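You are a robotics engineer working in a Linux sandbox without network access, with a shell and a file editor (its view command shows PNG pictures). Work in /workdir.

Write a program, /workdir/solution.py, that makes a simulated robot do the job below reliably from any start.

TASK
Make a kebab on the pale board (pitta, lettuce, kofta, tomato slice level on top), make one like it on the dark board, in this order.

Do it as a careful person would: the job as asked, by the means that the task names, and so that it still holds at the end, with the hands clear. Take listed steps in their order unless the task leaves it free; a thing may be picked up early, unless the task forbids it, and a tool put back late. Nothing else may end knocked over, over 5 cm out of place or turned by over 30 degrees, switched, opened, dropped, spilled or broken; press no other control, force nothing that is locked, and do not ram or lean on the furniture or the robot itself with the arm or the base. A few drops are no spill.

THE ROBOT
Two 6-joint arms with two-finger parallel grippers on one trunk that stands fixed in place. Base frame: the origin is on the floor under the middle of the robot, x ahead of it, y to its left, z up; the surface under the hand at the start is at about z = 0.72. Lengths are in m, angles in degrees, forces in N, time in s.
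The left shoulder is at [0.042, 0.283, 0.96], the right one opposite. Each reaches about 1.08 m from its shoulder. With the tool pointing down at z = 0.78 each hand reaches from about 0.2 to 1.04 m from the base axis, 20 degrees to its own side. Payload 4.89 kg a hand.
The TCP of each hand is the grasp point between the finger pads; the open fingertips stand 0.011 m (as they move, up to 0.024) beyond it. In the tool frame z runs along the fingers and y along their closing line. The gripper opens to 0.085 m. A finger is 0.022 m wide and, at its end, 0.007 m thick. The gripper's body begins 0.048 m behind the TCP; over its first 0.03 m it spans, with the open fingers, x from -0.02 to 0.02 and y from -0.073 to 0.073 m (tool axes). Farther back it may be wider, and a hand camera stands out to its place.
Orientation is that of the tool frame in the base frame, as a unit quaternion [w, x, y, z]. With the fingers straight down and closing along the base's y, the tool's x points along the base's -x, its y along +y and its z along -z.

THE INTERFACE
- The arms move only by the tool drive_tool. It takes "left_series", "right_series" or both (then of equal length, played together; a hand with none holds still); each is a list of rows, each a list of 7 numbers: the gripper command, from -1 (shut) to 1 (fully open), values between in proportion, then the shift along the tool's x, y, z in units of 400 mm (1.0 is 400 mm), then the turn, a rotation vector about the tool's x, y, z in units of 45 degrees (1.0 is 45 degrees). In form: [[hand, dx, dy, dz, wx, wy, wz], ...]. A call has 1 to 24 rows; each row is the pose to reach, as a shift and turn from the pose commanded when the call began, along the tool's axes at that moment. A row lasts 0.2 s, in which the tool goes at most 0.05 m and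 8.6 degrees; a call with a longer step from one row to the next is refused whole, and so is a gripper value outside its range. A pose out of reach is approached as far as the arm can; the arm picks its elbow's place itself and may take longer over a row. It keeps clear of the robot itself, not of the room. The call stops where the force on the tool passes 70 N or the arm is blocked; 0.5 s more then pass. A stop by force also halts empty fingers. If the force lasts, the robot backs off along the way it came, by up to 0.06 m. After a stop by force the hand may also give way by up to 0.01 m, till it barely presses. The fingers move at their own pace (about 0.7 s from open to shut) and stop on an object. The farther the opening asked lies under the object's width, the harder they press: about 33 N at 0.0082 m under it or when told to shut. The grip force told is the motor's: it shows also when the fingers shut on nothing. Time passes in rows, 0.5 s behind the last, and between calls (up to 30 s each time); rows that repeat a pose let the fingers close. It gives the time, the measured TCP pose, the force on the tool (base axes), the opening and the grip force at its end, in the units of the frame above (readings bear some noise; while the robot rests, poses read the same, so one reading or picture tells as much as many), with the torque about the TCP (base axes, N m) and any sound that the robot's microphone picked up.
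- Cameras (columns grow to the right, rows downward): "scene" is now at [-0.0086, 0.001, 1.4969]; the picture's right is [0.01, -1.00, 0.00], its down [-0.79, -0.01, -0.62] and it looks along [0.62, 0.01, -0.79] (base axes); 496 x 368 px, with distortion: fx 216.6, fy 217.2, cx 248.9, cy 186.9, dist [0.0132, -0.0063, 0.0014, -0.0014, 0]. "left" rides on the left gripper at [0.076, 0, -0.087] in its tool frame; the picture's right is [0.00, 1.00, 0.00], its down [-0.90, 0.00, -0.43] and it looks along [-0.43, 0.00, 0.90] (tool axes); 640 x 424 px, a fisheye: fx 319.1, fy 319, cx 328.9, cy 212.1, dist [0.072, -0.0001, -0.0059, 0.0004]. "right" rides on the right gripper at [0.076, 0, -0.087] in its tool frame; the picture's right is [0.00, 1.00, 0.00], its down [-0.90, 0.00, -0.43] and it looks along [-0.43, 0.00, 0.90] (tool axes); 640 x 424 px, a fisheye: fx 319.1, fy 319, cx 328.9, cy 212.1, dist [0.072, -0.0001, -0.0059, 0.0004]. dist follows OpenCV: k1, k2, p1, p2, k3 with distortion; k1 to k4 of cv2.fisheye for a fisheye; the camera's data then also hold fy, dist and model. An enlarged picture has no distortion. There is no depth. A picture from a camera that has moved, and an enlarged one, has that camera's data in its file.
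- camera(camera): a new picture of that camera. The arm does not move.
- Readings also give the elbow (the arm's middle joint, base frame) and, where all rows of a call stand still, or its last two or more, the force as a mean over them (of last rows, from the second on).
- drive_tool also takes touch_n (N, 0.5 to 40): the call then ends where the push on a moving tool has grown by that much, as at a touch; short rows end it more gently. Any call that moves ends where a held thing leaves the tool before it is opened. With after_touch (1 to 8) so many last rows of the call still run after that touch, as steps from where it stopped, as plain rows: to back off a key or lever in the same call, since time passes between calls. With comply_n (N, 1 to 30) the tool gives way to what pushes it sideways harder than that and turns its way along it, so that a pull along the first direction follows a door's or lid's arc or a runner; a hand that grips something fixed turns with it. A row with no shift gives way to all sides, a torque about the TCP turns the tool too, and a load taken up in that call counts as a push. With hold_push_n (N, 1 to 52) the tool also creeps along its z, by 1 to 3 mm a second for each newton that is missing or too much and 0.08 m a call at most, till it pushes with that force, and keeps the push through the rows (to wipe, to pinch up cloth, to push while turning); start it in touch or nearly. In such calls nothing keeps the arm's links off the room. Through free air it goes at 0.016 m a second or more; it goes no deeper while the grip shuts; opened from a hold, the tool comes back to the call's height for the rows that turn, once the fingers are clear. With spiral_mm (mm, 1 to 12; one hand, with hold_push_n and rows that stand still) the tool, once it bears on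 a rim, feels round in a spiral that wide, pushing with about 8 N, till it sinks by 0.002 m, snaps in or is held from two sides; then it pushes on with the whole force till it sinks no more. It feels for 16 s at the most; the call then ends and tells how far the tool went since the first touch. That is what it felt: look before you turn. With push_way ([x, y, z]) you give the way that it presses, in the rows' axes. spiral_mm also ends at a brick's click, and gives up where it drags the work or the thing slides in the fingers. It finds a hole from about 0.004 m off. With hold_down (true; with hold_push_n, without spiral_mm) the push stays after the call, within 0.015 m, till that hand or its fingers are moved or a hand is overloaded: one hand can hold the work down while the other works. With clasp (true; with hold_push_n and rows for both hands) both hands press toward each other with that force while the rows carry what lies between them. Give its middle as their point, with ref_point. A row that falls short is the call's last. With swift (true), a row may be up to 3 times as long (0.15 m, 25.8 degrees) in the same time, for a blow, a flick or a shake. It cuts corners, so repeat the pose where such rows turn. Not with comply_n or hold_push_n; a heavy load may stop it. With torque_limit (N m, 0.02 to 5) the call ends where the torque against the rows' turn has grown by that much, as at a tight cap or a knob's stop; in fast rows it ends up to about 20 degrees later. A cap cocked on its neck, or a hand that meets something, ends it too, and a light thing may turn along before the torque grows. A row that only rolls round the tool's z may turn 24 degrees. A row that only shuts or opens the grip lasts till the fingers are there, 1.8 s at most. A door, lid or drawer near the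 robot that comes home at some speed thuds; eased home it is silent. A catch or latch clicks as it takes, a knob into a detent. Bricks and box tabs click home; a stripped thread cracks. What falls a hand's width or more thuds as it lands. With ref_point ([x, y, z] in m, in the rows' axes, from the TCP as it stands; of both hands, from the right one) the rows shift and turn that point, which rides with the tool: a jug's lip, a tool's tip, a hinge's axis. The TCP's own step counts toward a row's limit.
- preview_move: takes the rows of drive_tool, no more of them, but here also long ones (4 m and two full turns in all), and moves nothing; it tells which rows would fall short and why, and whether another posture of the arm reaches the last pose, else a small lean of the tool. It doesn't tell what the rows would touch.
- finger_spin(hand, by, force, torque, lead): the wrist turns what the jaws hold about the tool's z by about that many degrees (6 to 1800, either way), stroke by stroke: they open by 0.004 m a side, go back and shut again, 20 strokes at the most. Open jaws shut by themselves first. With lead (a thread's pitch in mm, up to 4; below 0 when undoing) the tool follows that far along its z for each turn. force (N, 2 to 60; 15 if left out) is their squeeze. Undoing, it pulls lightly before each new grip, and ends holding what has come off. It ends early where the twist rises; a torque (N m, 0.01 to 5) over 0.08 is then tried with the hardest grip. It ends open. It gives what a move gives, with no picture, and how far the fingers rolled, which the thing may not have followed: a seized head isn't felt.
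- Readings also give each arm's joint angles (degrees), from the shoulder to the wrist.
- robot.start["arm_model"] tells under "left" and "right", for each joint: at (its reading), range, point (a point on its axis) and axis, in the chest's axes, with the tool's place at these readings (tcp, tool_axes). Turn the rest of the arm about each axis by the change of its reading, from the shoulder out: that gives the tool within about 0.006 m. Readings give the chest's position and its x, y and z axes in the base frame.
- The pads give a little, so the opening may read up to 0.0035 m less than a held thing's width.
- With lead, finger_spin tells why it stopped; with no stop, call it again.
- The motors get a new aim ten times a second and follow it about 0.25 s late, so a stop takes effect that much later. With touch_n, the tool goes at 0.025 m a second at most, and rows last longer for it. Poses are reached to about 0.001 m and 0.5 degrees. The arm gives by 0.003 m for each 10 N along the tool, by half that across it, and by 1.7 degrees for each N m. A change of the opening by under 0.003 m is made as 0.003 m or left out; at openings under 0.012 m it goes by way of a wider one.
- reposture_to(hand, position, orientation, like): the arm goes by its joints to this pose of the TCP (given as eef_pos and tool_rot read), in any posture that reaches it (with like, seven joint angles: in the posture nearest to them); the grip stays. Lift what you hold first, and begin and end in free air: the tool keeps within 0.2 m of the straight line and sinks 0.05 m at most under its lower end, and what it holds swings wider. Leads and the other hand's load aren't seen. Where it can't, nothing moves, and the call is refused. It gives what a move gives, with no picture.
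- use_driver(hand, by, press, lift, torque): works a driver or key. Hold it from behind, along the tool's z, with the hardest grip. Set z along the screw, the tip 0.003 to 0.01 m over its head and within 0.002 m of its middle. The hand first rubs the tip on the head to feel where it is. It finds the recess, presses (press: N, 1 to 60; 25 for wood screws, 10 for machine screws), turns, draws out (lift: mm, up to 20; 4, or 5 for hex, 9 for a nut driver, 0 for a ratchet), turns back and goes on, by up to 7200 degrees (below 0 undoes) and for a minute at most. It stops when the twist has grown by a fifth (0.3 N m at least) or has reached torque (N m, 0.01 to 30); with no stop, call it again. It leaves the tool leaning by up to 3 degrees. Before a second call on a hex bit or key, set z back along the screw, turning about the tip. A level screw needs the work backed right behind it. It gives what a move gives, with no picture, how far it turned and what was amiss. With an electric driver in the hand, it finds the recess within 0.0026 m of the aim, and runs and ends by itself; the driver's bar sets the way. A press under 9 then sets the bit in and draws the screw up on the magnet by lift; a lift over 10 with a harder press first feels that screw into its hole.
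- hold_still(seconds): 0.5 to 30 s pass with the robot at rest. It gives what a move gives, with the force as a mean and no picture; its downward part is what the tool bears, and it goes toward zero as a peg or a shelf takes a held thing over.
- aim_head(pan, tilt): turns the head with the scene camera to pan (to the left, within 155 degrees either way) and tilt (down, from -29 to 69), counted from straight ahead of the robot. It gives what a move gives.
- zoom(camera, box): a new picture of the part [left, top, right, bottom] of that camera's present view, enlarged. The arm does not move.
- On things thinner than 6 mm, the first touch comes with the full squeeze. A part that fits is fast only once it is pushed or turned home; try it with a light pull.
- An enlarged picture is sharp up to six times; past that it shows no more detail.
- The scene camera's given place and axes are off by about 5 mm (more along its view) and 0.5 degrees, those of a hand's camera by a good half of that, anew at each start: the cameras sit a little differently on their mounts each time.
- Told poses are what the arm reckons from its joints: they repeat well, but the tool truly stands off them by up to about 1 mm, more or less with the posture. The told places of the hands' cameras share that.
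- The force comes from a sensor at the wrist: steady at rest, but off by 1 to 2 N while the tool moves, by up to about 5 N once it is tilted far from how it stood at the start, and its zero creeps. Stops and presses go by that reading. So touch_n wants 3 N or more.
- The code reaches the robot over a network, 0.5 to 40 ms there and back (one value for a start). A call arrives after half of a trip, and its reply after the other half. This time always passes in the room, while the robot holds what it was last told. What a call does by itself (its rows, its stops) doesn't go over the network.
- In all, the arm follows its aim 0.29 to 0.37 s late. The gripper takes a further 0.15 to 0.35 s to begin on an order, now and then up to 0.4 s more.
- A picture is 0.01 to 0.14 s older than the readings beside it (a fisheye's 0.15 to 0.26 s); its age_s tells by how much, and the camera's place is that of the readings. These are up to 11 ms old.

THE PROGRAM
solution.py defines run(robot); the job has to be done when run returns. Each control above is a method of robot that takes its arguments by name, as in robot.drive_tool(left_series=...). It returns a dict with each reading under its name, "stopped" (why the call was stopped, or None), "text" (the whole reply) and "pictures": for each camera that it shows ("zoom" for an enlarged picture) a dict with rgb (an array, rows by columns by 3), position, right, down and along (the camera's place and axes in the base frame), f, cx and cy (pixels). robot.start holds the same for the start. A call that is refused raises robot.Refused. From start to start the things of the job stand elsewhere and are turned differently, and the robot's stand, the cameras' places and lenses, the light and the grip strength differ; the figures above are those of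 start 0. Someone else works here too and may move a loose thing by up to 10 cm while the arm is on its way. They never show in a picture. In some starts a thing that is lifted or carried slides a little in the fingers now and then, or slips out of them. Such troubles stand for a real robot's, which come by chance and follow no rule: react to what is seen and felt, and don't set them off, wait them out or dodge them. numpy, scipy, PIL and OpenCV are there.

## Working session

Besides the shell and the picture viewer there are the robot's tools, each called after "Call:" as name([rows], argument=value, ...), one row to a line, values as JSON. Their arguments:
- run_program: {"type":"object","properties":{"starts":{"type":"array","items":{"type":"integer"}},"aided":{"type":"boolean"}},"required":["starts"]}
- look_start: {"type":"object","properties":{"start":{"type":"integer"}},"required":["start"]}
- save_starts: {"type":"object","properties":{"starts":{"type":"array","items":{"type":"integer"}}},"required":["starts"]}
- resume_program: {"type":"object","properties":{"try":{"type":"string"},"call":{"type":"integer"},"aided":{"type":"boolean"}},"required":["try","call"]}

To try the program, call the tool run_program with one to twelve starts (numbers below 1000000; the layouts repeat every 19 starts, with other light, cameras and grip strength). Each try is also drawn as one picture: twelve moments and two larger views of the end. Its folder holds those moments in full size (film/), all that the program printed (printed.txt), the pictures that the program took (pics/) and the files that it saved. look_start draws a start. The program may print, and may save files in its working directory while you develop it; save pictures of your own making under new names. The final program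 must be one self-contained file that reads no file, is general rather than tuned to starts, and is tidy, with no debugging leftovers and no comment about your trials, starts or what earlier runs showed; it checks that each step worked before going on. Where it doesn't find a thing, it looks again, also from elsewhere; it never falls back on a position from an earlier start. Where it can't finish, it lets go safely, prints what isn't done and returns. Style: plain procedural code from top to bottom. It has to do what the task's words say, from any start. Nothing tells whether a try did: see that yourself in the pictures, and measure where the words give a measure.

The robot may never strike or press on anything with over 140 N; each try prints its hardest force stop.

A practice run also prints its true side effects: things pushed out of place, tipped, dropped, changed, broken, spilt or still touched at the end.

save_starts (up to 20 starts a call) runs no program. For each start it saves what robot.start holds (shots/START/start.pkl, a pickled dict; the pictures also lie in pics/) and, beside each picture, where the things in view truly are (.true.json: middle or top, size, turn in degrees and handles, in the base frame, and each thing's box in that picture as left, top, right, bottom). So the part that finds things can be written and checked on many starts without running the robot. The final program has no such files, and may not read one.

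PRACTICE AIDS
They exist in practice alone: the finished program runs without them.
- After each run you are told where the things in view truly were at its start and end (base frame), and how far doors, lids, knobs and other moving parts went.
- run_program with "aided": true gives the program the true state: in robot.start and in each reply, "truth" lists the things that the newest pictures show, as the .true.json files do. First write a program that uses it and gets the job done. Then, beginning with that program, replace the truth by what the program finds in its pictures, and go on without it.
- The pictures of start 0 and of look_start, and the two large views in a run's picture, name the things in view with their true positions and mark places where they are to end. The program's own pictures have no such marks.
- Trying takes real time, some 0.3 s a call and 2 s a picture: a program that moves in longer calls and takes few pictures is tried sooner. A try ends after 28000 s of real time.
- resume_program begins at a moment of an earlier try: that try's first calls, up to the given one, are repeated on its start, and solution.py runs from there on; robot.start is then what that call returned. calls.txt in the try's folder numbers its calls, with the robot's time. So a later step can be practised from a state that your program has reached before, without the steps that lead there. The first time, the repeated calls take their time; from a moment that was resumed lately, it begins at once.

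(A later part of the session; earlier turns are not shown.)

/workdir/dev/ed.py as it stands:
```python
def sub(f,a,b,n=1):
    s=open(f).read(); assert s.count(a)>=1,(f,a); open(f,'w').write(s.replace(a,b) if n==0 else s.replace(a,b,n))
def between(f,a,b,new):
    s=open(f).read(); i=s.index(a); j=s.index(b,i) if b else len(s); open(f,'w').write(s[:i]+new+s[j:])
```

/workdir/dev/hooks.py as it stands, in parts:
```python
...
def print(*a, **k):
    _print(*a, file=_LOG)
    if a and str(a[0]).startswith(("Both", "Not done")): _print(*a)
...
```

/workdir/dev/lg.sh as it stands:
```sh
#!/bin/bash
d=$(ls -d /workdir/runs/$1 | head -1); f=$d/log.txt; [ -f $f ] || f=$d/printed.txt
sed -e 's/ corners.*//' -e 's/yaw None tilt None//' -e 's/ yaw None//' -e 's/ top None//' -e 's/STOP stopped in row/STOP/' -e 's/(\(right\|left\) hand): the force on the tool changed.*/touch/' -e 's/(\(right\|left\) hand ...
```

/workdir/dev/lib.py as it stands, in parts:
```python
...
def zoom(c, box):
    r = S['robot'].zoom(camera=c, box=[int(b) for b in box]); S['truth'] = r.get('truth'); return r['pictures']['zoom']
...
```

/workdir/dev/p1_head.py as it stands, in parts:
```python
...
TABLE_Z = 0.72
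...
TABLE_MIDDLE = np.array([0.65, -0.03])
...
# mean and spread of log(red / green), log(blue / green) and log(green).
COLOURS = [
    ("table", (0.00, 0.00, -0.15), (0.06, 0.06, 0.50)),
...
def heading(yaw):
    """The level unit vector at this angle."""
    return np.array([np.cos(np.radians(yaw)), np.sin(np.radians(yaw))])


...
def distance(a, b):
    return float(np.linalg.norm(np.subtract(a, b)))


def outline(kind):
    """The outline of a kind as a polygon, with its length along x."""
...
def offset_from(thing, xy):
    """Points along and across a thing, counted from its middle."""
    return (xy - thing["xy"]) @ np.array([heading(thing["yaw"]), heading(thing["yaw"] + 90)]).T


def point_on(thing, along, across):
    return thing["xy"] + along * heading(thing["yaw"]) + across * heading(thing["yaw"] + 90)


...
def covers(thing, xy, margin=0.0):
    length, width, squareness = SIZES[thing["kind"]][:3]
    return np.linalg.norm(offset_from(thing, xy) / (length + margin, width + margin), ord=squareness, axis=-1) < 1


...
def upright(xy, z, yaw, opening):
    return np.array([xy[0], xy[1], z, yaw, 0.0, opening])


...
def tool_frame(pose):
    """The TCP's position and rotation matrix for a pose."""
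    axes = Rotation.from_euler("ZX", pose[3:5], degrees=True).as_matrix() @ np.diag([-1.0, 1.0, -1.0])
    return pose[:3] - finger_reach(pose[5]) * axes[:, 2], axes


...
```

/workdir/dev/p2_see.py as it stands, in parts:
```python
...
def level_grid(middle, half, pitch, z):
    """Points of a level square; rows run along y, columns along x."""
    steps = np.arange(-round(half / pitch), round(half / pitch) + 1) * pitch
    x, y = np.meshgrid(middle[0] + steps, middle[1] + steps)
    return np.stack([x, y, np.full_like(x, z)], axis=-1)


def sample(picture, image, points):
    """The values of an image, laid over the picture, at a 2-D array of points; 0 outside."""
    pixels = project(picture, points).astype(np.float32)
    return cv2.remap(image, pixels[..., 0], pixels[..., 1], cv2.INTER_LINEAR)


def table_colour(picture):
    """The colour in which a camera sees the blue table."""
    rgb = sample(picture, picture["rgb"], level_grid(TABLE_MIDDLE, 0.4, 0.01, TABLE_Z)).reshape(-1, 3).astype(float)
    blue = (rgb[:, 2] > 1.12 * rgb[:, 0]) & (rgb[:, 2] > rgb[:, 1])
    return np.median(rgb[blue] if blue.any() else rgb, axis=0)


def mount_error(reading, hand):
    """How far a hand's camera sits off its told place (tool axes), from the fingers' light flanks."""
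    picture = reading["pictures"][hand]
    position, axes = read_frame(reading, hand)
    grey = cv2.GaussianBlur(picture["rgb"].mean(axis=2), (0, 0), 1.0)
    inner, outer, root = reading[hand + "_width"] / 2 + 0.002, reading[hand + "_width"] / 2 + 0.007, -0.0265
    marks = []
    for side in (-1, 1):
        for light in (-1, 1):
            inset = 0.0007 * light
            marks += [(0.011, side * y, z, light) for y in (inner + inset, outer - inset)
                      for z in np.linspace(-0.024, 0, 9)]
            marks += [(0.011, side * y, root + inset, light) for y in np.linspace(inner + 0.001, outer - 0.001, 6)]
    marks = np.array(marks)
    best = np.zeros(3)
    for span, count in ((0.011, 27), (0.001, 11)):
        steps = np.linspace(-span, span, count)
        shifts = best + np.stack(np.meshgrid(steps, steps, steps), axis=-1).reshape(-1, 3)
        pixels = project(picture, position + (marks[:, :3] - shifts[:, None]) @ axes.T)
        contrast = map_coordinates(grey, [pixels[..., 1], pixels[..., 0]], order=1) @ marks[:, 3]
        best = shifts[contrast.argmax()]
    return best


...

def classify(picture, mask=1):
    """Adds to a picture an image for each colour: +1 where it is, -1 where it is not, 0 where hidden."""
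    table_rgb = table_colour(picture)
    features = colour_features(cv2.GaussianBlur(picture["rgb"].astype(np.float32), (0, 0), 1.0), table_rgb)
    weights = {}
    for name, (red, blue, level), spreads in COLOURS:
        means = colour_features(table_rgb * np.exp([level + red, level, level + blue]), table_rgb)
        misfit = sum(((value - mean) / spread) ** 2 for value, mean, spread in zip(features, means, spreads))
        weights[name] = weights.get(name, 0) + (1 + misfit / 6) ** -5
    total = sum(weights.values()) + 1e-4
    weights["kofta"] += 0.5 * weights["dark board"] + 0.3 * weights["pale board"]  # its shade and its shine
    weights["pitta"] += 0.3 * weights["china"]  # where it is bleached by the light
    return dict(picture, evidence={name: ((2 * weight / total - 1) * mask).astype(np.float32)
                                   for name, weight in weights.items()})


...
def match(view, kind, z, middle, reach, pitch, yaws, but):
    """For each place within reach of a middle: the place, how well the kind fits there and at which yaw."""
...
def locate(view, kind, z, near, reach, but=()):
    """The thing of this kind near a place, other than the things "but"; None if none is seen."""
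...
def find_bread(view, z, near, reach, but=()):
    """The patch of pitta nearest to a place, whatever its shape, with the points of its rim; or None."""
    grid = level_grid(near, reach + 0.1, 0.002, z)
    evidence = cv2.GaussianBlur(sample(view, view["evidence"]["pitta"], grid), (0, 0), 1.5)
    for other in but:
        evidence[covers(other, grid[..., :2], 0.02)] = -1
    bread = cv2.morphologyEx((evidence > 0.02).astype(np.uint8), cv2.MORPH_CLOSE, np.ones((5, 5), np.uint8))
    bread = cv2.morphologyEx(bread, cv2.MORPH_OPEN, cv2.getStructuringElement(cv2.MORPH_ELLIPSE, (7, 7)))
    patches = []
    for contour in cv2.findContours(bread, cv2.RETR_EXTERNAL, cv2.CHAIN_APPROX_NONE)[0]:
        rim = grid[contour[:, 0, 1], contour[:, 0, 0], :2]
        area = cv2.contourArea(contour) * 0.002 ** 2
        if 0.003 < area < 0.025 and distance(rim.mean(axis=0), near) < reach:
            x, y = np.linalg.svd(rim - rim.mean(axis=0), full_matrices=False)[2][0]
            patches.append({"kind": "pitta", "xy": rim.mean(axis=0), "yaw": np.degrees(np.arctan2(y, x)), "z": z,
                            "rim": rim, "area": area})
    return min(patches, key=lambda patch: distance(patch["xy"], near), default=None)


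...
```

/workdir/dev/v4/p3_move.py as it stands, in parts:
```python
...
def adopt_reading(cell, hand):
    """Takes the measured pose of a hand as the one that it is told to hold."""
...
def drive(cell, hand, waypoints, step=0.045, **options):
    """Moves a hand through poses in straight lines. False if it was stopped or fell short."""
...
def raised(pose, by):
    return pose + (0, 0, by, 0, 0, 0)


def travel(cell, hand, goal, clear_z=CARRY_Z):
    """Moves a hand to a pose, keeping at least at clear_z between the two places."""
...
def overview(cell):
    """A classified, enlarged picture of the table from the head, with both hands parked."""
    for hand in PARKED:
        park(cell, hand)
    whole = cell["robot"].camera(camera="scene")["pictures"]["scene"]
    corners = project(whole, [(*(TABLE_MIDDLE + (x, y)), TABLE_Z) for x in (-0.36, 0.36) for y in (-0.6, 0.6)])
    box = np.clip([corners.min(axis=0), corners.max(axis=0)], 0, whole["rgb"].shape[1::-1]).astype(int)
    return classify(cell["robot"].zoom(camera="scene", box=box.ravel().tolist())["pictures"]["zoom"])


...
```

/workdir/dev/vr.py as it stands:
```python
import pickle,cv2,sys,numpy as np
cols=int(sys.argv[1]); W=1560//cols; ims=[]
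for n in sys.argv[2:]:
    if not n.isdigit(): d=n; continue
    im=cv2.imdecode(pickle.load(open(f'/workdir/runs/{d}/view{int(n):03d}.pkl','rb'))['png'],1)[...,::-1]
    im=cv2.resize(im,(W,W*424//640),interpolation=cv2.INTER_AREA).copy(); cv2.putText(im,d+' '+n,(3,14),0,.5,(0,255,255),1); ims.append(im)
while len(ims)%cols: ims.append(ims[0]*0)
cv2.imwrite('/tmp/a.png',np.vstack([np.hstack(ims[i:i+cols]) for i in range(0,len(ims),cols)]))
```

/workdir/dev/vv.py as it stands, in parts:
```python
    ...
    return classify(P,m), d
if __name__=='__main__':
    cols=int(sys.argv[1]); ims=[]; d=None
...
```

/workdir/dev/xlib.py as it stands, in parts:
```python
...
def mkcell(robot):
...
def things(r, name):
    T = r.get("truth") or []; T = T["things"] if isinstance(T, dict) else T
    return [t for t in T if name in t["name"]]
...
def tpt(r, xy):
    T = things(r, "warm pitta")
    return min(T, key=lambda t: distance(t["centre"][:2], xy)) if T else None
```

View /tmp/a.png

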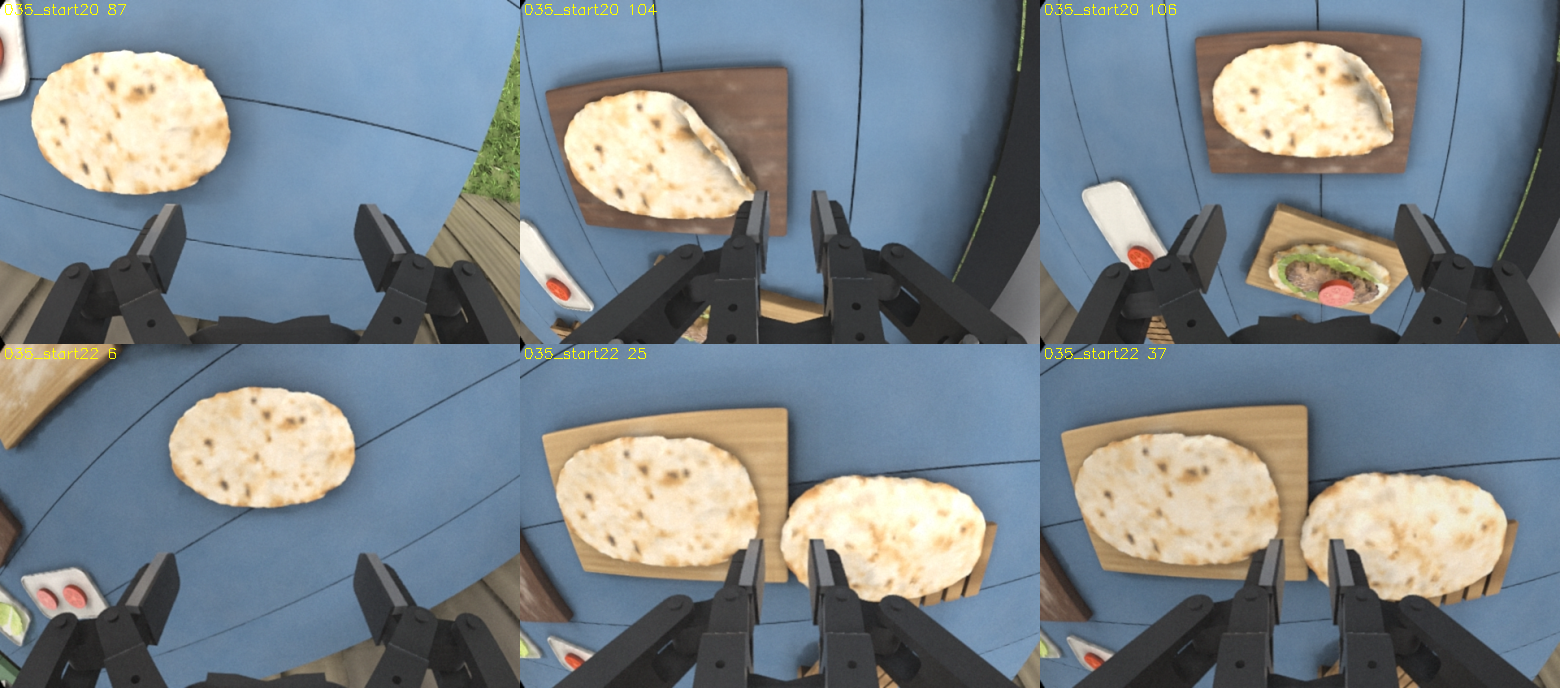

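```bash
cd /workdir/dev; cat > rg.sh <<'E'
#!/bin/bash
# rg.sh RUN from to : condensed log between call numbers
./lg.sh $1 | grep -v "TRUTH t=None" | sed -e 's/warm pitta/pitta/' -e 's/TRUTH t=[0-9.]* /T /' -e 's/ t=[0-9.]*//' -e 's/array//' | awk -v a=$2 -v b=$3 '{ if (match($0,/^ #[0-9]+/)) n=substr($0,3,RLENGTH-2)+0; if (n>=a && n<=b) print }' | grep -v "^ inspect: [plkt]\|lift_pitta: True\|scoop_pitta: True" | head -${4:-45}
E
chmod +x rg.sh; ./rg.sh 035_start25 80 121; echo; ./rg.sh 035_start32 7 17; echo;  ./rg.sh 035_start36 82 90
```

```text
 #80 l x3 p [0.7659, 0.441, 0.8318] w 0.0851 gf 0.0 
 measure_rim: ((0.087), (0.749))
 find_overhang: {rim: ([0.7491, 0.4027]), z: (0.749), azimuth: (294.0), slant: 0, radius: (0.087), lean: (-60.0)}
 #83 l x9 p [0.7422, 0.4205, 0.8046] w 0.0465 gf 0.1 
 #84 l x15 p [0.7522, 0.3969, 0.7641] w 0.0465 gf 0.1 
 #85 l x1 p [0.7495, 0.4027, 0.7662] w 0.0283 gf 0.1 
 #86 l x1 p [0.7483, 0.4064, 0.7651] w 0.0143 gf 0.1 
 #87 l x1 p [0.7483, 0.4063, 0.7648] w 0.0008 gf 19.5 
 #88 l x13 p [0.786, 0.3194, 0.9119] w 0.0025 gf 0.1 STOP 10 LOST
 lift_pitta: False
 #89 l x4 p [0.817, 0.3234, 0.8989] w 0.0848 gf 0.0 
 spot: pitta [0.7825 0.3283] yaw 116 z 0.7480 fit 0.66 | err [-1.5 1.3] tz 0.751
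 #91 l x4 p [0.7588, 0.4451, 0.8309] w 0.0848 gf 0.1 
 #93 l x6 p [0.8602, 0.2384, 0.8307] w 0.0848 gf 0.0 
 measure_rim: ((0.0945), (0.745))
 #95 preview left hand would fall short: row 1, 2 (row 1: joint 3 at its end (1 is at the shoulder); short by 0.022 m and 18.0 degrees; another posture of the arm reaches
 #96 preview left hand would fall short: row 1, 2 (row 1: joint 3 at its end (1 is at the shoulder); short by 0.022 m and 18.0 degrees; another posture of the arm reaches
 #97 preview left hand would fall short: row 1, 2 (row 1: joint 3 at its end (1 is at the shoulder); short by 0.022 m and 18.0 degrees; another posture of the arm reaches
 measure_rim: ((0.0945), (0.745))
 find_overhang: {rim: ([0.8239, 0.2433]), z: (0.745), azimuth: (116.0), slant: 0, radius: (0.0945), lean: (40.0)}
 #99 l x7 p [0.8277, 0.236, 0.8003] w 0.0459 gf 0.0 
 #100 l x15 p [0.8165, 0.2591, 0.7599] w 0.0459 gf 0.0 
 #101 l x1 p [0.8196, 0.2511, 0.7648] w 0.028 gf 0.0 
 #102 l x1 p [0.8235, 0.2442, 0.7703] w 0.014 gf 0.0 
 #103 l x1 p [0.8235, 0.2443, 0.7705] w 0.0008 gf 19.2 
 #104 l x12 p [0.7767, 0.3386, 0.9781] w 0.0008 gf 18.8 
 T pitta [0.782, 0.333, 0.852] top 0.967
 #106 l x13 p [0.5886, -0.072, 0.9783] w 0.0008 gf 19.2 
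 T pitta [0.592, -0.069, 0.847] top 0.967
 follow_stack: True dark board [ 0.586 -0.077] yaw 82 z 0.7200 fit 0.76 | err [-3. -3.] tz 0.729 yaw -97.0
 #109 l x3 p [0.5978, 0.0064, 0.9779] w 0.0008 gf 19.4 
 T pitta [0.597, 0.005, 0.846] top 0.967
 #110 l x21 p [0.5719, -0.1743, 0.7614] w 0.0008 gf 19.2 
 T pitta [0.588, -0.082, 0.742] top 0.753
 #111 l x1 p [0.5732, -0.1657, 0.7685] w 0.0221 gf 0.0 
 #112 l x5 p [0.5683, -0.1996, 0.7717] w 0.0221 gf 0.1 
 T pitta [0.583, -0.099, 0.742] top 0.752
 #113 l x6 p [0.5695, -0.1906, 0.8235] w 0.0221 gf 0.0 
 T pitta [0.58, -0.112, 0.741] top 0.745
 leave_pitta: True
 #115 l x6 p [0.6163, -0.0804, 0.8882] w 0.0848 gf 0.1 
 spot: pitta [ 0.5788 -0.1112] yaw 81 z 0.7380 fit 0.65 | err [-1.2 0.8] tz 0.741
 choose_pinch: [ 0.592 -0.0277] az 261
 #118 l x4 p [0.5892, -0.044, 0.8048] w 0.04 gf 0.0 
 #119 l x20 p [0.5895, -0.0444, 0.7622] w 0.0403 gf 0.3 STOP 13 touch

 #7 l x4 p [0.8355, 0.4137, 0.8317] w 0.0851 gf 0.1 
 measure_rim: ((0.0865), (0.751))
 find_overhang: {rim: ([0.7951, 0.4065]), z: (0.751), azimuth: (238.0), slant: 0, radius: (0.0865), lean: (-60.0)}
 #10 l x9 p [0.8054, 0.4224, 0.8062] w 0.0465 gf 0.0 
 #11 l x15 p [0.792, 0.4013, 0.766] w 0.0465 gf 0.2 
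 #12 l x1 p [0.7951, 0.4061, 0.7687] w 0.0283 gf 0.0 
 #13 l x1 p [0.7973, 0.41, 0.7647] w 0.0143 gf 0.1 
 #14 l x1 p [0.7972, 0.4099, 0.7651] w 0.0007 gf 30.8 
 #15 l x13 p [0.7382, 0.3149, 0.9406] w 0.0028 gf 0.0 STOP 12 LOST
 T pitta [0.748, 0.332, 0.751] top 0.755
 lift_pitta: False
 #16 l x2 p [0.7608, 0.2952, 0.8997] w 0.0851 gf 0.1 
 spot: pitta [0.7448 0.3316] yaw 63 z 0.7480 fit 0.64 | err [-2.2 -0.4] tz 0.751

 #82 preview left hand would fall short: row 1, 2 (row 1: joint 3 at its end (1 is at the shoulder); short by 0.021 m and 18.0 degrees; another posture of the arm reaches
 #83 preview left hand would fall short: row 1, 2 (row 1: joint 3 at its end (1 is at the shoulder); short by 0.021 m and 18.0 degrees; another posture of the arm reaches
 measure_rim: ((0.0895), (0.747))
 #84 preview left hand would fall short: row 1, 2, 3 (row 1: joint 3 at its end (1 is at the shoulder); short by 0.032 m and 28.0 degrees; another posture of the arm reac
 #85 preview left hand would fall short: row 1, 2, 3 (row 1: joint 3 at its end (1 is at the shoulder); short by 0.032 m and 28.0 degrees; another posture of the arm reac
 measure_rim: ((0.088), (0.743))
 find_overhang: {rim: ([0.8485, 0.3441]), z: (0.743), azimuth: (244.0), slant: 8, radius: (0.088), lean: (-60.0)}
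 #87 l x10 p [0.8575, 0.3594, 0.831] w 0.0464 gf 0.1 
 scoop_pitta: False
 #88 l x8 p [0.8337, 0.248, 0.899] w 0.0851 gf 0.1 
 spot: pitta [0.8084 0.2665] yaw 56 z 0.7480 fit 0.70 | err [-1.6 -1.5] tz 0.751
 #90 l x3 p [0.8966, 0.3443, 0.8307] w 0.0851 gf 0.0 
 measure_rim: ((0.0885), (0.748))
```

```bash
cd /workdir/dev; grep -a "#87 \|#97 \|#107 " ../runs/035_start36/log.txt | cut -c1-330; grep -a "#8[2-6] " ../runs/035_start36/log.txt | cut -c1-260|tail -2;  ./rg.sh 035_start23 60 68; ./rg.sh 035_start34 103 140 | grep -v "^ spot\|choose_grip\|follow_stack\|approach_stack\|slid: None"; python vr.py 3 035_start25 92 035_start23 63 65
```

```text
  #87 t=118.7 l rows 10 p [0.8575, 0.3594, 0.831] F [0.1, 0.9, -1.2] w 0.0464 gf 0.1   
  #97 t=125.2 l rows 10 p [0.8552, 0.3611, 0.8307] F [-0.5, 0.1, -1.8] w 0.0464 gf 0.1   
  #107 t=132.0 l rows 10 p [0.8562, 0.3609, 0.8321] F [0.2, 0.8, -1.5] w 0.0464 gf 0.1   
  #84 preview left hand would fall short: row 1, 2, 3 (row 1: joint 3 at its end (1 is at the shoulder); short by 0.032 m and 28.0 degrees; another posture of the arm reaches
  #85 preview left hand would fall short: row 1, 2, 3 (row 1: joint 3 at its end (1 is at the shoulder); short by 0.032 m and 28.0 degrees; another posture of the arm reaches
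 #60 r x2 p [0.6549, 0.1887, 0.8553] w 0.0851 gf 0.1 
 spot: lettuce [0.6241 0.1921] yaw 353 z 0.7450 fit 0.84 | err [-0.9 -0.9] tz 0.752 yaw 173.0
 lies_right: True
 add_layer: True
 #62 r x11 p [0.8061, -0.1956, 0.835] w 0.0851 gf 0.2 
 spot: kofta [ 0.791 -0.218] yaw 74 z 0.7240 fit 0.53 | err [2. 5.] tz 0.733
 choose_grip: {cost: -0.16, along: 0.0, turn: 0.0, width: 0.042, across: 0.0, opening: 0.058}
 #64 r x3 p [0.791, -0.2176, 0.7836] w 0.0585 gf 0.0 
 spot: None
 pick_filling: None
 #66 r x3 p [0.7997, -0.1882, 0.8348] w 0.0851 gf 0.0 
 spot: kofta [ 0.79 -0.218] yaw 75 z 0.7240 fit 0.50 | err [1. 5.] tz 0.733
 choose_grip: {cost: 0.2677, along: -0.02, turn: 0.0, width: 0.042, across: 0.0, opening: 0.058}
 #68 r x4 p [0.7848, -0.2367, 0.7839] w 0.0585 gf 0.0 
 spot: None
 pick_filling: None
 #104 r x3 p [0.7645, -0.4007, 0.7746] w 0.0851 gf 0.0 
 #106 r x1 p [0.7636, -0.4009, 0.7567] w 0.0851 gf 0.1 
 #107 r x11 p [0.7638, -0.4008, 0.743] w 0.0851 gf 0.3 STOP 7 touch
 #108 r x1 p [0.7648, -0.4008, 0.7483] w 0.0851 gf 0.1 
 #109 r x1 p [0.7651, -0.401, 0.7492] w 0.0752 gf 3.0 
 pick_filling: lettuce [ 0.764 -0.395] yaw 93 z 0.7260 fit 0.86 | err [-3. -1.] tz 0.732 yaw -88.0
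 #110 r x8 p [0.7636, -0.39, 0.8335] w 0.0738 gf 0.2 STOP 3 LOST
 #112 r x1 p [0.7648, -0.4195, 0.8352] w 0.0851 gf 0.1 
 #114 r x2 p [0.7658, -0.4118, 0.7753] w 0.0851 gf 0.2 
 #116 r x1 p [0.7661, -0.4119, 0.7576] w 0.0851 gf 0.0 
 #117 r x11 p [0.7665, -0.4119, 0.7428] w 0.0851 gf 0.6 STOP 8 touch
 #118 r x1 p [0.765, -0.412, 0.7489] w 0.0851 gf 0.1 
 #119 r x1 p [0.765, -0.412, 0.7489] w 0.0711 gf 0.1 
 #120 r x1 p [0.765, -0.412, 0.749] w 0.0851 gf 0.1 
 #121 r x1 p [0.7652, -0.4118, 0.7506] w 0.0696 gf 1.4 
 T leaf [0.767, -0.391, 0.733] yaw -92.0 tilt 8
 #122 r x1 p [0.7651, -0.412, 0.7494] w 0.0851 gf 0.0 
 #123 r x1 p [0.7654, -0.412, 0.7511] w 0.0683 gf 2.7 
 pick_filling: lettuce [ 0.7656 -0.394 ] yaw 91 z 0.7260 fit 0.86 | err [-2.4 -4. ] tz 0.734 yaw -93.0
 #124 r x8 p [0.7373, -0.1751, 0.8365] w 0.0672 gf 0.0 
 #126 r x1 p [0.7341, -0.2054, 0.8346] w 0.0851 gf 0.2 
 #128 r x4 p [0.7346, -0.2056, 0.9748] w 0.0851 gf 0.1 
 #130 r x6 p [0.7666, -0.4013, 0.835] w 0.0851 gf 0.2 
 #132 r x2 p [0.7683, -0.4004, 0.775] w 0.0851 gf 0.0 
 #134 r x1 p [0.7675, -0.3965, 0.7572] w 0.0851 gf 0.0 
 #135 r x11 p [0.7672, -0.3964, 0.743] w 0.0851 gf 0.3 STOP 8 touch
 #136 r x1 p [0.7672, -0.3967, 0.7483] w 0.0851 gf 0.1 
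 #137 r x1 p [0.7675, -0.3968, 0.7497] w 0.0752 gf 4.6 
 T leaf [0.771, -0.391, 0.731] yaw -89.0 tilt 3
 pick_filling: lettuce [ 0.7677 -0.3906] yaw 90 z 0.7260 fit 0.86 | err [-3.3 0.4] tz 0.731 yaw -89.0
 #138 r x7 p [0.766, -0.3845, 0.8335] w 0.0745 gf 0.0 STOP 3 LOST
 #140 r x1 p [0.7663, -0.4143, 0.8354] w 0.0851 gf 0.1 
```

View /tmp/a.png

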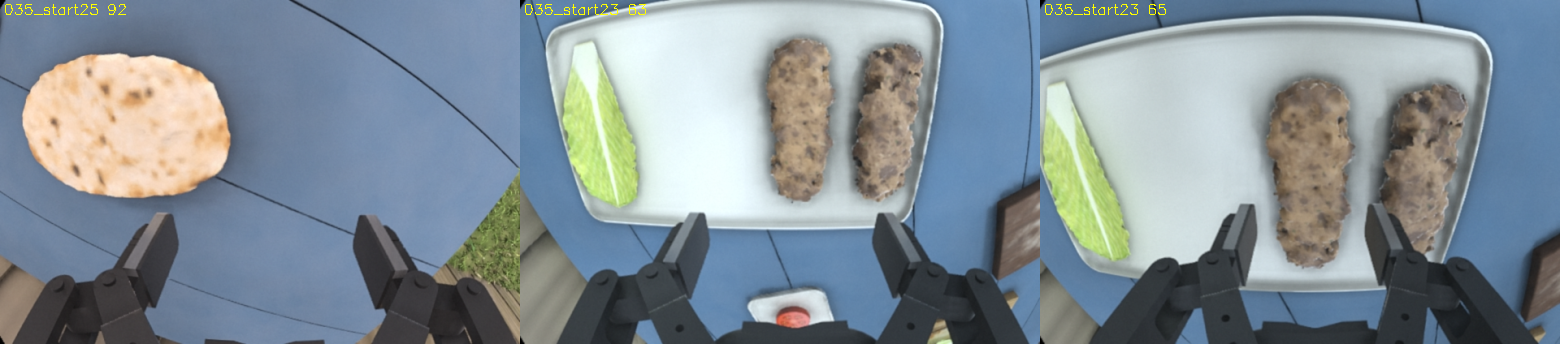

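```bash
cd /workdir/dev; cat > plib.py <<'E'
import pickle,glob,cv2,numpy as np,re
exec(open('/workdir/dev/p1_head.py').read()+open('/workdir/dev/p2_see.py').read()+open('/workdir/dev/p3_move.py').read()+open('/workdir/dev/p4_task.py').read())
def load(run,n):
    d=pickle.load(open(f'/workdir/runs/{run}/view{n:03d}.pkl','rb')); p=dict(d['picture']); p['rgb']=cv2.imdecode(d['png'],1)
    m=1 if d['mask'] is None else np.unpackbits(d['mask'])[:p['rgb'].shape[0]*p['rgb'].shape[1]].reshape(p['rgb'].shape[:2])
    return p,m,d['truth']
def views(run): return sorted(int(f[-7:-4]) for f in glob.glob(f'/workdir/runs/{run}/view*.pkl'))
def runs(pat): return sorted(d.split('/')[-1] for d in glob.glob('/workdir/runs/'+pat) if glob.glob(d+'/view*.pkl'))
np.set_printoptions(precision=3,suppress=True,linewidth=200)
E
python - <<'E'
from plib import *
print(runs('*'))
for run in ('035_start23','035_start19'):
  for n in views(run)[:22]:
    p,m,T=load(run,n); t=table_colour(p)
    rgb = sample(p, p["rgb"], level_grid(TABLE_MIDDLE, 0.4, 0.01, TABLE_Z)).reshape(-1, 3).astype(float)
    blue = (rgb[:, 2] > 1.12 * rgb[:, 0]) & (rgb[:, 2] > rgb[:, 1])
    if n>50 or run[-1]=='9' and n<30: print(run[-2:],n,t,np.log(t/t[1])[[0,2]],blue.sum(),(rgb.sum(1)>0).sum())
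E
```

```text
['016_start1', '016_start10', '016_start11', '016_start12', '016_start13', '016_start2', '016_start3', '016_start4', '016_start5', '016_start6', '016_start7', '016_start8', '020_start10', '020_start13', '020_start14', '020_start15', '020_start16', '020_start17', '020_start18', '020_start4', '020_start5', '020_start6', '020_start7', '020_start9', '035_start19', '035_start20', '035_start21', '035_start22', '035_start23', '035_start24', '035_start25', '035_start31', '035_start32', '035_start34', '035_start35', '035_start36']
23 55 [ 87. 115. 143.] [-0.279  0.218] 1964 3498
23 61 [ 87. 116. 142.] [-0.288  0.202] 2459 3567
23 63 [ 88.  116.5 144. ] [-0.281  0.212] 2060 3083
23 65 [56. 70. 85.] [-0.223  0.194] 1177 2023
23 67 [ 92.5 121.  150.5] [-0.269  0.218] 2034 3056
23 69 [61. 80. 98.] [-0.271  0.203] 1233 2055
23 71 [ 82. 107. 134.] [-0.266  0.225] 2051 3081
23 73 [61. 79. 98.] [-0.259  0.216] 1167 2027
23 75 [ 87.  115.  143.5] [-0.279  0.221] 2050 3077
23 77 [64. 81. 99.] [-0.236  0.201] 1193 2049
23 79 [ 91. 119. 148.] [-0.268  0.218] 2055 3069
23 81 [59.  73.5 91.5] [-0.22   0.219] 1176 2019
19 4 [ 96. 123. 151.] [-0.248  0.205] 4801 6561
19 6 [116. 145. 174.] [-0.223  0.182] 1458 2719
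19 14 [114. 143. 173.] [-0.227  0.19 ] 2632 4568
19 21 [114. 143. 171.] [-0.227  0.179] 1627 3252
19 23 [110. 139. 167.] [-0.234  0.184] 2257 3699
19 26 [120. 152. 184.] [-0.236  0.191] 1356 3345
19 28 [124. 155. 188.] [-0.223  0.193] 634 1973
19 56 [115. 144. 174.] [-0.225  0.189] 1670 2294
19 58 [114. 144. 174.] [-0.234  0.189] 1895 2848
19 60 [128. 161. 194.] [-0.229  0.186] 1186 2155
19 66 [119. 150. 181.] [-0.232  0.188] 1446 2121
19 72 [117. 147. 178.] [-0.228  0.191] 1871 2471
19 75 [111. 140. 169.] [-0.232  0.188] 994 1154
19 77 [104. 131. 157.] [-0.231  0.181] 433 651
19 87 [118. 148. 179.] [-0.227  0.19 ] 3105 4927
19 94 [114. 142. 171.] [-0.22   0.186] 1462 2757
19 96 [117. 147. 178.] [-0.228  0.191] 2274 4219
```

```bash
cd /workdir/dev; python - <<'E'
from ed import *
between('p2_see.py','def table_colour','def mount_error','''def table_colour(picture, mask):
    """The colour in which a camera sees the blue table."""
    grid = level_grid(TABLE_MIDDLE, 0.4, 0.01, TABLE_Z)
    rgb = sample(picture, picture["rgb"] * mask[..., None], grid).reshape(-1, 3).astype(float)
    blue = (rgb[:, 2] > 1.28 * rgb[:, 0]) & (rgb[:, 2] > 1.08 * rgb[:, 1]) & (rgb[:, 2] > 50)
    return np.median(rgb[blue], axis=0) if blue.any() else np.array(TABLE_RGB)


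''')
sub('p2_see.py','def classify(picture, mask=1):','def classify(picture, mask):')
sub('p2_see.py','table_rgb = table_colour(picture)','table_rgb = table_colour(picture, mask)')
sub('p3_move.py','''    return classify(cell["robot"].zoom(camera="scene", box=box.ravel().tolist())["pictures"]["zoom"])''','''    picture = cell["robot"].zoom(camera="scene", box=box.ravel().tolist())["pictures"]["zoom"]
    return classify(picture, np.ones(picture["rgb"].shape[:2], np.uint8))''')
sub('p1_head.py','COLOURS = [','TABLE_RGB = (100.0, 128.0, 158.0)\nCOLOURS = [')
sub('plib.py',"m=1 if d['mask'] is None","m=np.ones(p['rgb'].shape[:2],np.uint8) if d['mask'] is None")
E
python - <<'E'
from plib import *
for run in runs('*'):
    L=[];S=[]
    for n in views(run):
        p,m,T=load(run,n); t=table_colour(p,m); (L if p.get('model')=='fisheye' else S).append([t[1],*np.log(t/t[1])[[0,2]]])
    L=np.array(L); print(run[4:],np.round(S[0],2),'| G',L[:,0].min(),np.median(L[:,0]),L[:,0].max(),'r',L[:,1].min().round(2),L[:,1].max().round(2),'b',L[:,2].min().round(2),L[:,2].max().round(2))
E
```

```text
start1 [115.   -0.2   0.2] | G 94.0 107.0 139.0 r -0.27 -0.23 b 0.19 0.22
start10 [111.    -0.2    0.18] | G 107.0 126.0 140.0 r -0.25 -0.18 b 0.15 0.21
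start11 [112.    -0.23   0.18] | G 106.0 117.0 128.0 r -0.21 -0.17 b 0.15 0.18
start12 [79.   -0.26  0.19] | G 108.0 126.5 144.0 r -0.23 -0.2 b 0.16 0.2
start13 [112.    -0.21   0.18] | G 104.0 124.0 159.0 r -0.25 -0.22 b 0.18 0.2
start2 [115.    -0.21   0.18] | G 105.0 124.0 133.0 r -0.18 -0.14 b 0.13 0.16
start3 [114.    -0.2    0.17] | G 94.0 119.0 147.0 r -0.23 -0.2 b 0.15 0.18
start4 [113.    -0.24   0.18] | G 120.0 137.0 154.0 r -0.25 -0.19 b 0.17 0.19
start5 [111.    -0.24   0.19] | G 69.0 128.0 139.0 r -0.25 -0.11 b 0.11 0.21
start6 [123.    -0.22   0.16] | G 115.0 130.0 144.0 r -0.23 -0.19 b 0.15 0.18
start7 [128.    -0.25   0.21] | G 109.0 122.0 139.0 r -0.23 -0.18 b 0.16 0.18
start8 [93.   -0.19  0.17] | G 97.0 109.0 152.0 r -0.25 -0.21 b 0.17 0.19
start10 [111.    -0.2    0.19] | G 105.0 122.0 135.0 r -0.25 -0.18 b 0.15 0.22
start13 [112.    -0.21   0.18] | G 115.0 139.0 163.0 r -0.25 -0.22 b 0.18 0.2
start14 [114.    -0.13   0.12] | G 123.0 135.5 148.0 r -0.23 -0.21 b 0.15 0.17
start15 [123.    -0.24   0.16] | G 111.0 127.0 138.0 r -0.19 -0.17 b 0.15 0.17
start16 [114.    -0.23   0.19] | G 117.0 127.0 140.0 r -0.21 -0.17 b 0.16 0.22
start17 [105.    -0.22   0.18] | G 119.0 131.0 144.0 r -0.19 -0.15 b 0.12 0.16
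start18 [122.    -0.24   0.2 ] | G 116.0 140.0 163.0 r -0.21 -0.18 b 0.16 0.18
start4 [113.    -0.24   0.18] | G 105.0 130.5 148.0 r -0.26 -0.18 b 0.17 0.19
start5 [111.    -0.24   0.19] | G 62.5 128.0 144.0 r -0.25 -0.1 b 0.12 0.21
start6 [123.    -0.22   0.16] | G 113.0 127.0 147.0 r -0.23 -0.19 b 0.15 0.18
start7 [128.    -0.25   0.21] | G 105.0 118.0 131.0 r -0.23 -0.18 b 0.16 0.18
start9 [111.    -0.2    0.17] | G 112.0 125.0 136.0 r -0.23 -0.21 b 0.16 0.18
start19 [123.    -0.25   0.21] | G 131.0 145.0 162.0 r -0.24 -0.22 b 0.18 0.2
start20 [117.    -0.2    0.16] | G 118.0 131.0 151.0 r -0.23 -0.19 b 0.16 0.18
start21 [141.    -0.22   0.2 ] | G 110.0 129.5 147.0 r -0.23 -0.13 b 0.14 0.19
start22 [109.    -0.21   0.15] | G 112.0 127.0 143.0 r -0.24 -0.21 b 0.17 0.2
start23 [127.    -0.25   0.21] | G 116.0 129.0 141.0 r -0.31 -0.21 b 0.17 0.25
start24 [125.    -0.23   0.18] | G 120.0 132.0 146.0 r -0.25 -0.2 b 0.18 0.22
start25 [124.    -0.23   0.18] | G 121.0 134.0 160.0 r -0.22 -0.16 b 0.17 0.2
start31 [127.    -0.2    0.17] | G 118.0 139.5 156.0 r -0.24 -0.21 b 0.13 0.19
start32 [117.    -0.23   0.19] | G 115.0 136.0 153.0 r -0.23 -0.2 b 0.16 0.18
start34 [141.    -0.23   0.19] | G 108.0 126.0 141.0 r -0.24 -0.2 b 0.17 0.2
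start35 [109.    -0.21   0.15] | G 112.0 135.0 151.0 r -0.27 -0.22 b 0.19 0.21
start36 [130.    -0.35   0.24] | G 114.0 129.5 146.0 r -0.25 -0.2 b 0.14 0.19
```

```bash
cd /workdir/dev; python - <<'E'
from ed import *
between('p2_see.py','def table_colour','def mount_error','''def table_colour(picture):
    """The colour in which a camera sees the blue table."""
    rgb = sample(picture, picture["rgb"], level_grid(TABLE_MIDDLE, 0.4, 0.01, TABLE_Z)).reshape(-1, 3).astype(float)
    blue = rgb[(rgb[:, 2] > 1.15 * rgb[:, 0]) & (rgb[:, 2] > rgb[:, 1])]
    if len(blue) == 0:
        return np.array(TABLE_RGB)
    return np.median(blue[blue[:, 2] > 0.6 * np.percentile(blue[:, 2], 95)], axis=0)


''')
sub('p2_see.py','def classify(picture, mask):','def classify(picture, mask=1):')
sub('p2_see.py','table_rgb = table_colour(picture, mask)','table_rgb = table_colour(picture)')
sub('p3_move.py','''    picture = cell["robot"].zoom(camera="scene", box=box.ravel().tolist())["pictures"]["zoom"]
    return classify(picture, np.ones(picture["rgb"].shape[:2], np.uint8))''','''    return classify(cell["robot"].zoom(camera="scene", box=box.ravel().tolist())["pictures"]["zoom"])''')
E
python - <<'E'
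from plib import *
A=[]
for run in runs('*'):
    L=[];S=[]
    for n in views(run):
        p,m,T=load(run,n); t=table_colour(p); (L if p.get('model')=='fisheye' else S).append([t[1],*np.log(t/t[1])[[0,2]]])
    L=np.array(L); A.append([*S[0],L[:,0].min(),L[:,0].max(),np.ptp(L[:,1]),np.ptp(L[:,2])])
print(np.min(A,0),np.max(A,0))
ims=[]
for run,n in (('035_start19',6),('035_start19',96),('035_start23',65),('035_start20',106)):
    p,m,T=load(run,n); v=classify(p,m); e=v['evidence']
    k='kofta' if n==65 else 'pitta'
    ims.append(np.vstack([p['rgb'][:300,100:490,::-1],np.dstack([(e['china']+1)*127,(e[k]+1)*127,(e['pale board']+1)*127]).astype(np.uint8)[:300,100:490]]))
    print(table_colour(p),p['rgb'][130,330],p['rgb'][110,300])
cv2.imwrite('/tmp/a.png',np.hstack(ims))
E
```

```text
[ 79.     -0.346   0.095  95.    129.      0.016   0.01 ] [141.     -0.047   0.238 131.    163.      0.153   0.101]
[116. 145. 174.] [255 255 225] [251 248 196]
[118. 148. 179.] [255 253 233] [255 255 235]
[ 91.5 124.  157. ] [126 112  96] [101 103 102]
[109. 136. 162.] [234 198 151] [255 252 215]
```

View /tmp/a.png

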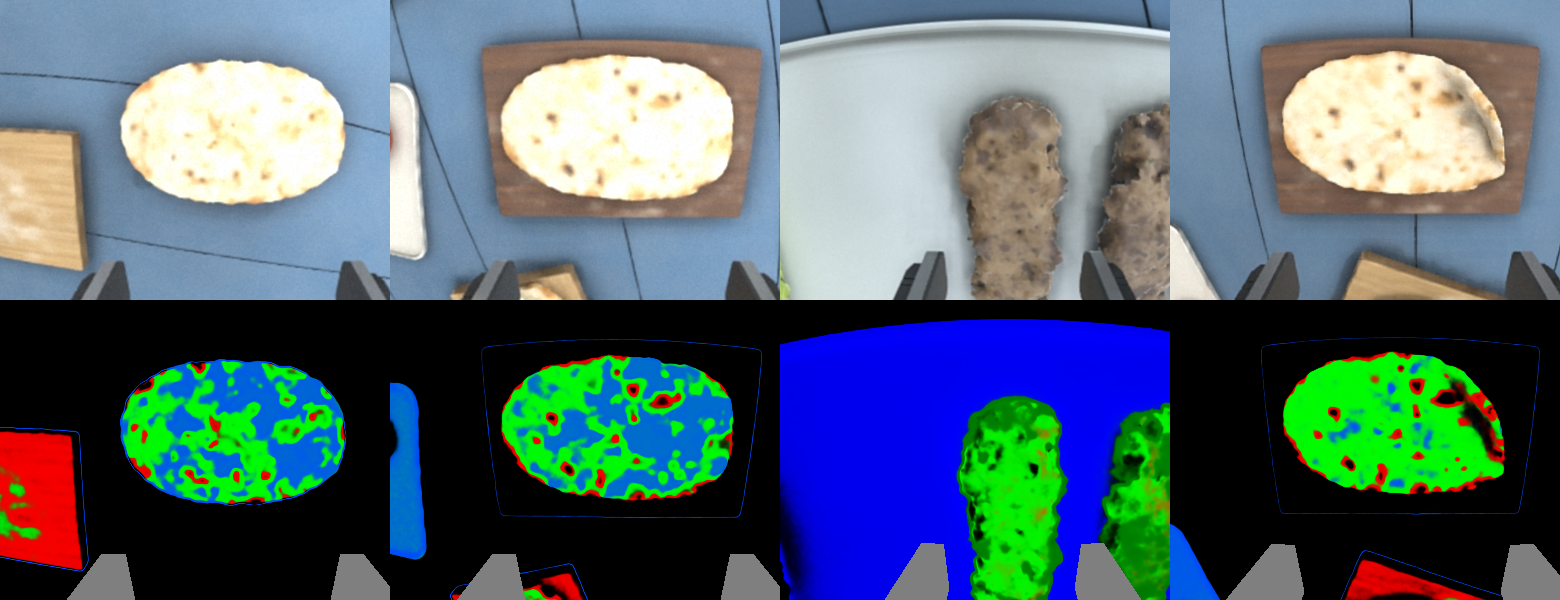

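```bash
cd /workdir/dev; python - <<'E'
from ed import *
sub('p2_see.py','''    evidence = cv2.GaussianBlur(sample(view, view["evidence"]["pitta"], grid), (0, 0), 1.5)
    for other in but:
        evidence[covers(other, grid[..., :2], 0.02)] = -1
    bread = cv2.morphologyEx((evidence > 0.02).astype(np.uint8), cv2.MORPH_CLOSE, np.ones((5, 5), np.uint8))
''','''    baked, white = (cv2.GaussianBlur(sample(view, view["evidence"][name], grid), (0, 0), 1.0) > 0.02
                    for name in ("pitta", "china"))
    bread = binary_dilation(baked, iterations=8, mask=white)  # bright light bleaches parts of it
    for other in but:
        bread[covers(other, grid[..., :2], 0.012)] = False
    bread = cv2.morphologyEx(bread.astype(np.uint8), cv2.MORPH_CLOSE, np.ones((5, 5), np.uint8))
''')
E
cat > e25.py <<'E'
def run(robot):
    cell = mkcell(robot); hand = "left"
    c = np.array(tpt(robot.start, cell["pose"][hand][:2])["centre"][:2]); yaw = cell["pose"][hand][3]; az = yaw + 90
    bd = lambda: things(cell["reading"], "dark board")[0]["centre"]
    for force, opening, along, move in ((2, 0.06, 0.02, 0.03), (4, 0.06, -0.02, -0.03), (2, 0.0, 0.04, 0.03), (4, 0.0, -0.04, -0.03), (1, 0.06, 0.02, 0.03), (6, 0.06, -0.02, -0.03)):
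        over = upright(c + along * heading(az), 0.758, yaw, opening)
        travel(cell, hand, over); drive(cell, hand, [raised(over, -0.03)], step=0.003, touch_n=3); z = cell["pose"][hand][2]; f0 = cell["reading"]["left_force"]
        p = cell["pose"][hand].copy(); p[:2] += move * heading(az)
        drive(cell, hand, [p], step=0.004, hold_push_n=force); f = cell["reading"]["left_force"]; adopt_reading(cell, hand); z1 = cell["pose"][hand][2]
        drive(cell, hand, [raised(cell["pose"][hand], 0.08)]); t = tpt(cell["reading"], c); n = np.array(t["centre"][:2])
        print(force, opening, move, f"z {z:.4f} {z1:.4f}", f0, f, "moved", (offset_from({"xy": c, "yaw": az}, n) * 1000).round(0), t["top_z"], bd()); c = n
    robot.camera(camera=hand)
E
./build.sh xlib.py e25.py; sed -n 113,117p ../runs/035_start25/calls.txt
```

```text
1016 /workdir/solution.py
113 165.8 s drive_tool
114 165.8 s camera
115 167.8 s drive_tool
116 167.8 s camera
117 168.1 s preview_move
```

Call:
resume_program(try="035_start25", call=115, aided=true)

```text
start 25: the program ran to its end; ended at 210 s after 25 calls; force stops 0; side effects: none; picture: runs/036_start25/film.png
truly, at the start (base frame, m): warm pitta middle [0.507, 0.411, 0.751]; warm pitta middle [0.786, 0.324, 0.751]; cos lettuce leaf middle [0.648, -0.342, 0.732], turned -102.0 degrees; cos lettuce leaf middle [0.745, -0.363, 0.732], turned -102.0 degrees; lamb kofta middle [0.498, -0.312, 0.734]; lamb kofta middle [0.567, -0.33, 0.733]; tomato slice middle [0.776, 0.097, 0.729]; tomato slice middle [0.768, 0.022, 0.729]; pale board middle [0.548, 0.179, 0.729], turned -107.0 degrees; dark board middle [0.589, -0.074, 0.729], turned -97.0 degrees; white fillings tray middle [0.625, -0.339, 0.726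], turned -102.0 degrees; slatted trivet middle [0.786, 0.324, 0.734], turned -66.0 degrees; white tomato dish middle [0.772, 0.059, 0.724], turned -96.0 degrees; slatted trivet middle [0.507, 0.41, 0.734], turned -91.0 degrees
truly, at the end (base frame, m): warm pitta middle [0.55, 0.176, 0.742]; warm pitta middle [0.58, -0.108, 0.741]; cos lettuce leaf middle [0.545, 0.17, 0.75], turned -109.0 degrees; cos lettuce leaf middle [0.745, -0.363, 0.732], turned -102.0 degrees; lamb kofta middle [0.498, -0.312, 0.734]; lamb kofta middle [0.544, 0.168, 0.756]; tomato slice middle [0.776, 0.097, 0.729]; tomato slice middle [0.546, 0.171, 0.77]; pale board middle [0.548, 0.179, 0.729], turned -107.0 degrees; dark board middle [0.589, -0.074, 0.729], turned -97.0 degrees; white fillings tray middle [0.625, -0.339, 0.726], turned -102.0 degrees; white tomato dish middle [0.772, 0.059, 0.724], turned -96.0 degrees
2 0.06 0.03 z 0.7404 0.7402 [0.0, -0.4, 1.6] [-0.3, -1.7, 1.9] moved [24.  0.] 0.745 [0.589, -0.074, 0.729]
4 0.06 -0.03 z 0.7403 0.7395 [0.0, -0.2, 1.3] [0.4, 2.6, 3.9] moved [-24.   1.] 0.746 [0.589, -0.074, 0.729]
2 0.0 0.03 z 0.7397 0.7397 [-0.4, 0.2, 1.1] [-0.6, -2.2, 2.5] moved [18. -0.] 0.745 [0.589, -0.074, 0.729]
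4 0.0 -0.03 z 0.7391 0.7396 [-0.1, 0.2, 2.0] [0.1, 2.9, 4.8] moved [-16.  -0.] 0.746 [0.589, -0.074, 0.729]
1 0.06 0.03 z 0.7401 0.7405 [-0.2, 0.0, 1.5] [0.1, -1.2, 0.8] moved [24.  0.] 0.746 [0.589, -0.074, 0.729]
6 0.06 -0.03 z 0.7400 0.7391 [-0.2, 0.1, 2.1] [0.6, 4.1, 7.1] moved [-22.  -0.] 0.746 [0.589, -0.074, 0.729]
```

```bash
cd /workdir/dev; cat > top.py <<'E'
from plib import *
import sys
def topview(run,n,near=None,z=0.742,half=0.13):
    p,m,T=load(run,n); v=classify(p,m)
    if near is None:
        T=[t for t in T if t['name']=='warm pitta']; c=p['position'][:2]+p['along'][:2]*0.2
        near=np.array(min(T,key=lambda t:distance(t['centre'][:2],c))['centre'][:2])
    g=level_grid(near,half,0.26/390,z); im=sample(p,p['rgb'],g)[...,::-1].copy()
    b=find_bread(v,z,near,0.1); f=locate(v,'pitta',z-0.004,near,0.04)
    px=lambda xy:((xy-g[0,0,:2])/(0.26/390)).round().astype(np.int32)
    if b: cv2.polylines(im,[px(b['rim'])],True,(0,0,255),1)
    if f:
        o=outline('pitta'); cv2.polylines(im,[px(point_on(f,o[:,:1],o[:,1:]))],True,(0,160,0),1)
    cv2.putText(im,f"{run[-7:]} {n} a={b and round(b['area'],4)} f={f and round(f['fit'],2)}",(3,14),0,.45,(0,255,255),1)
    cv2.putText(im,f"{near}",(3,380),0,.45,(0,255,255),1)
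    return im
if __name__=='__main__':
    ims=[]
    for n in sys.argv[1:]:
        if not n.isdigit(): d=n; continue
        ims.append(topview(d,int(n)))
    while len(ims)%4: ims.append(ims[0]*0)
    cv2.imwrite('/tmp/a.png',np.vstack([np.hstack(ims[i:i+4]) for i in range(0,len(ims),4)]))
E
python top.py 035_start20 106 113 154 175 035_start19 96 115 160 035_start36 139
```

```text
(no output)
```

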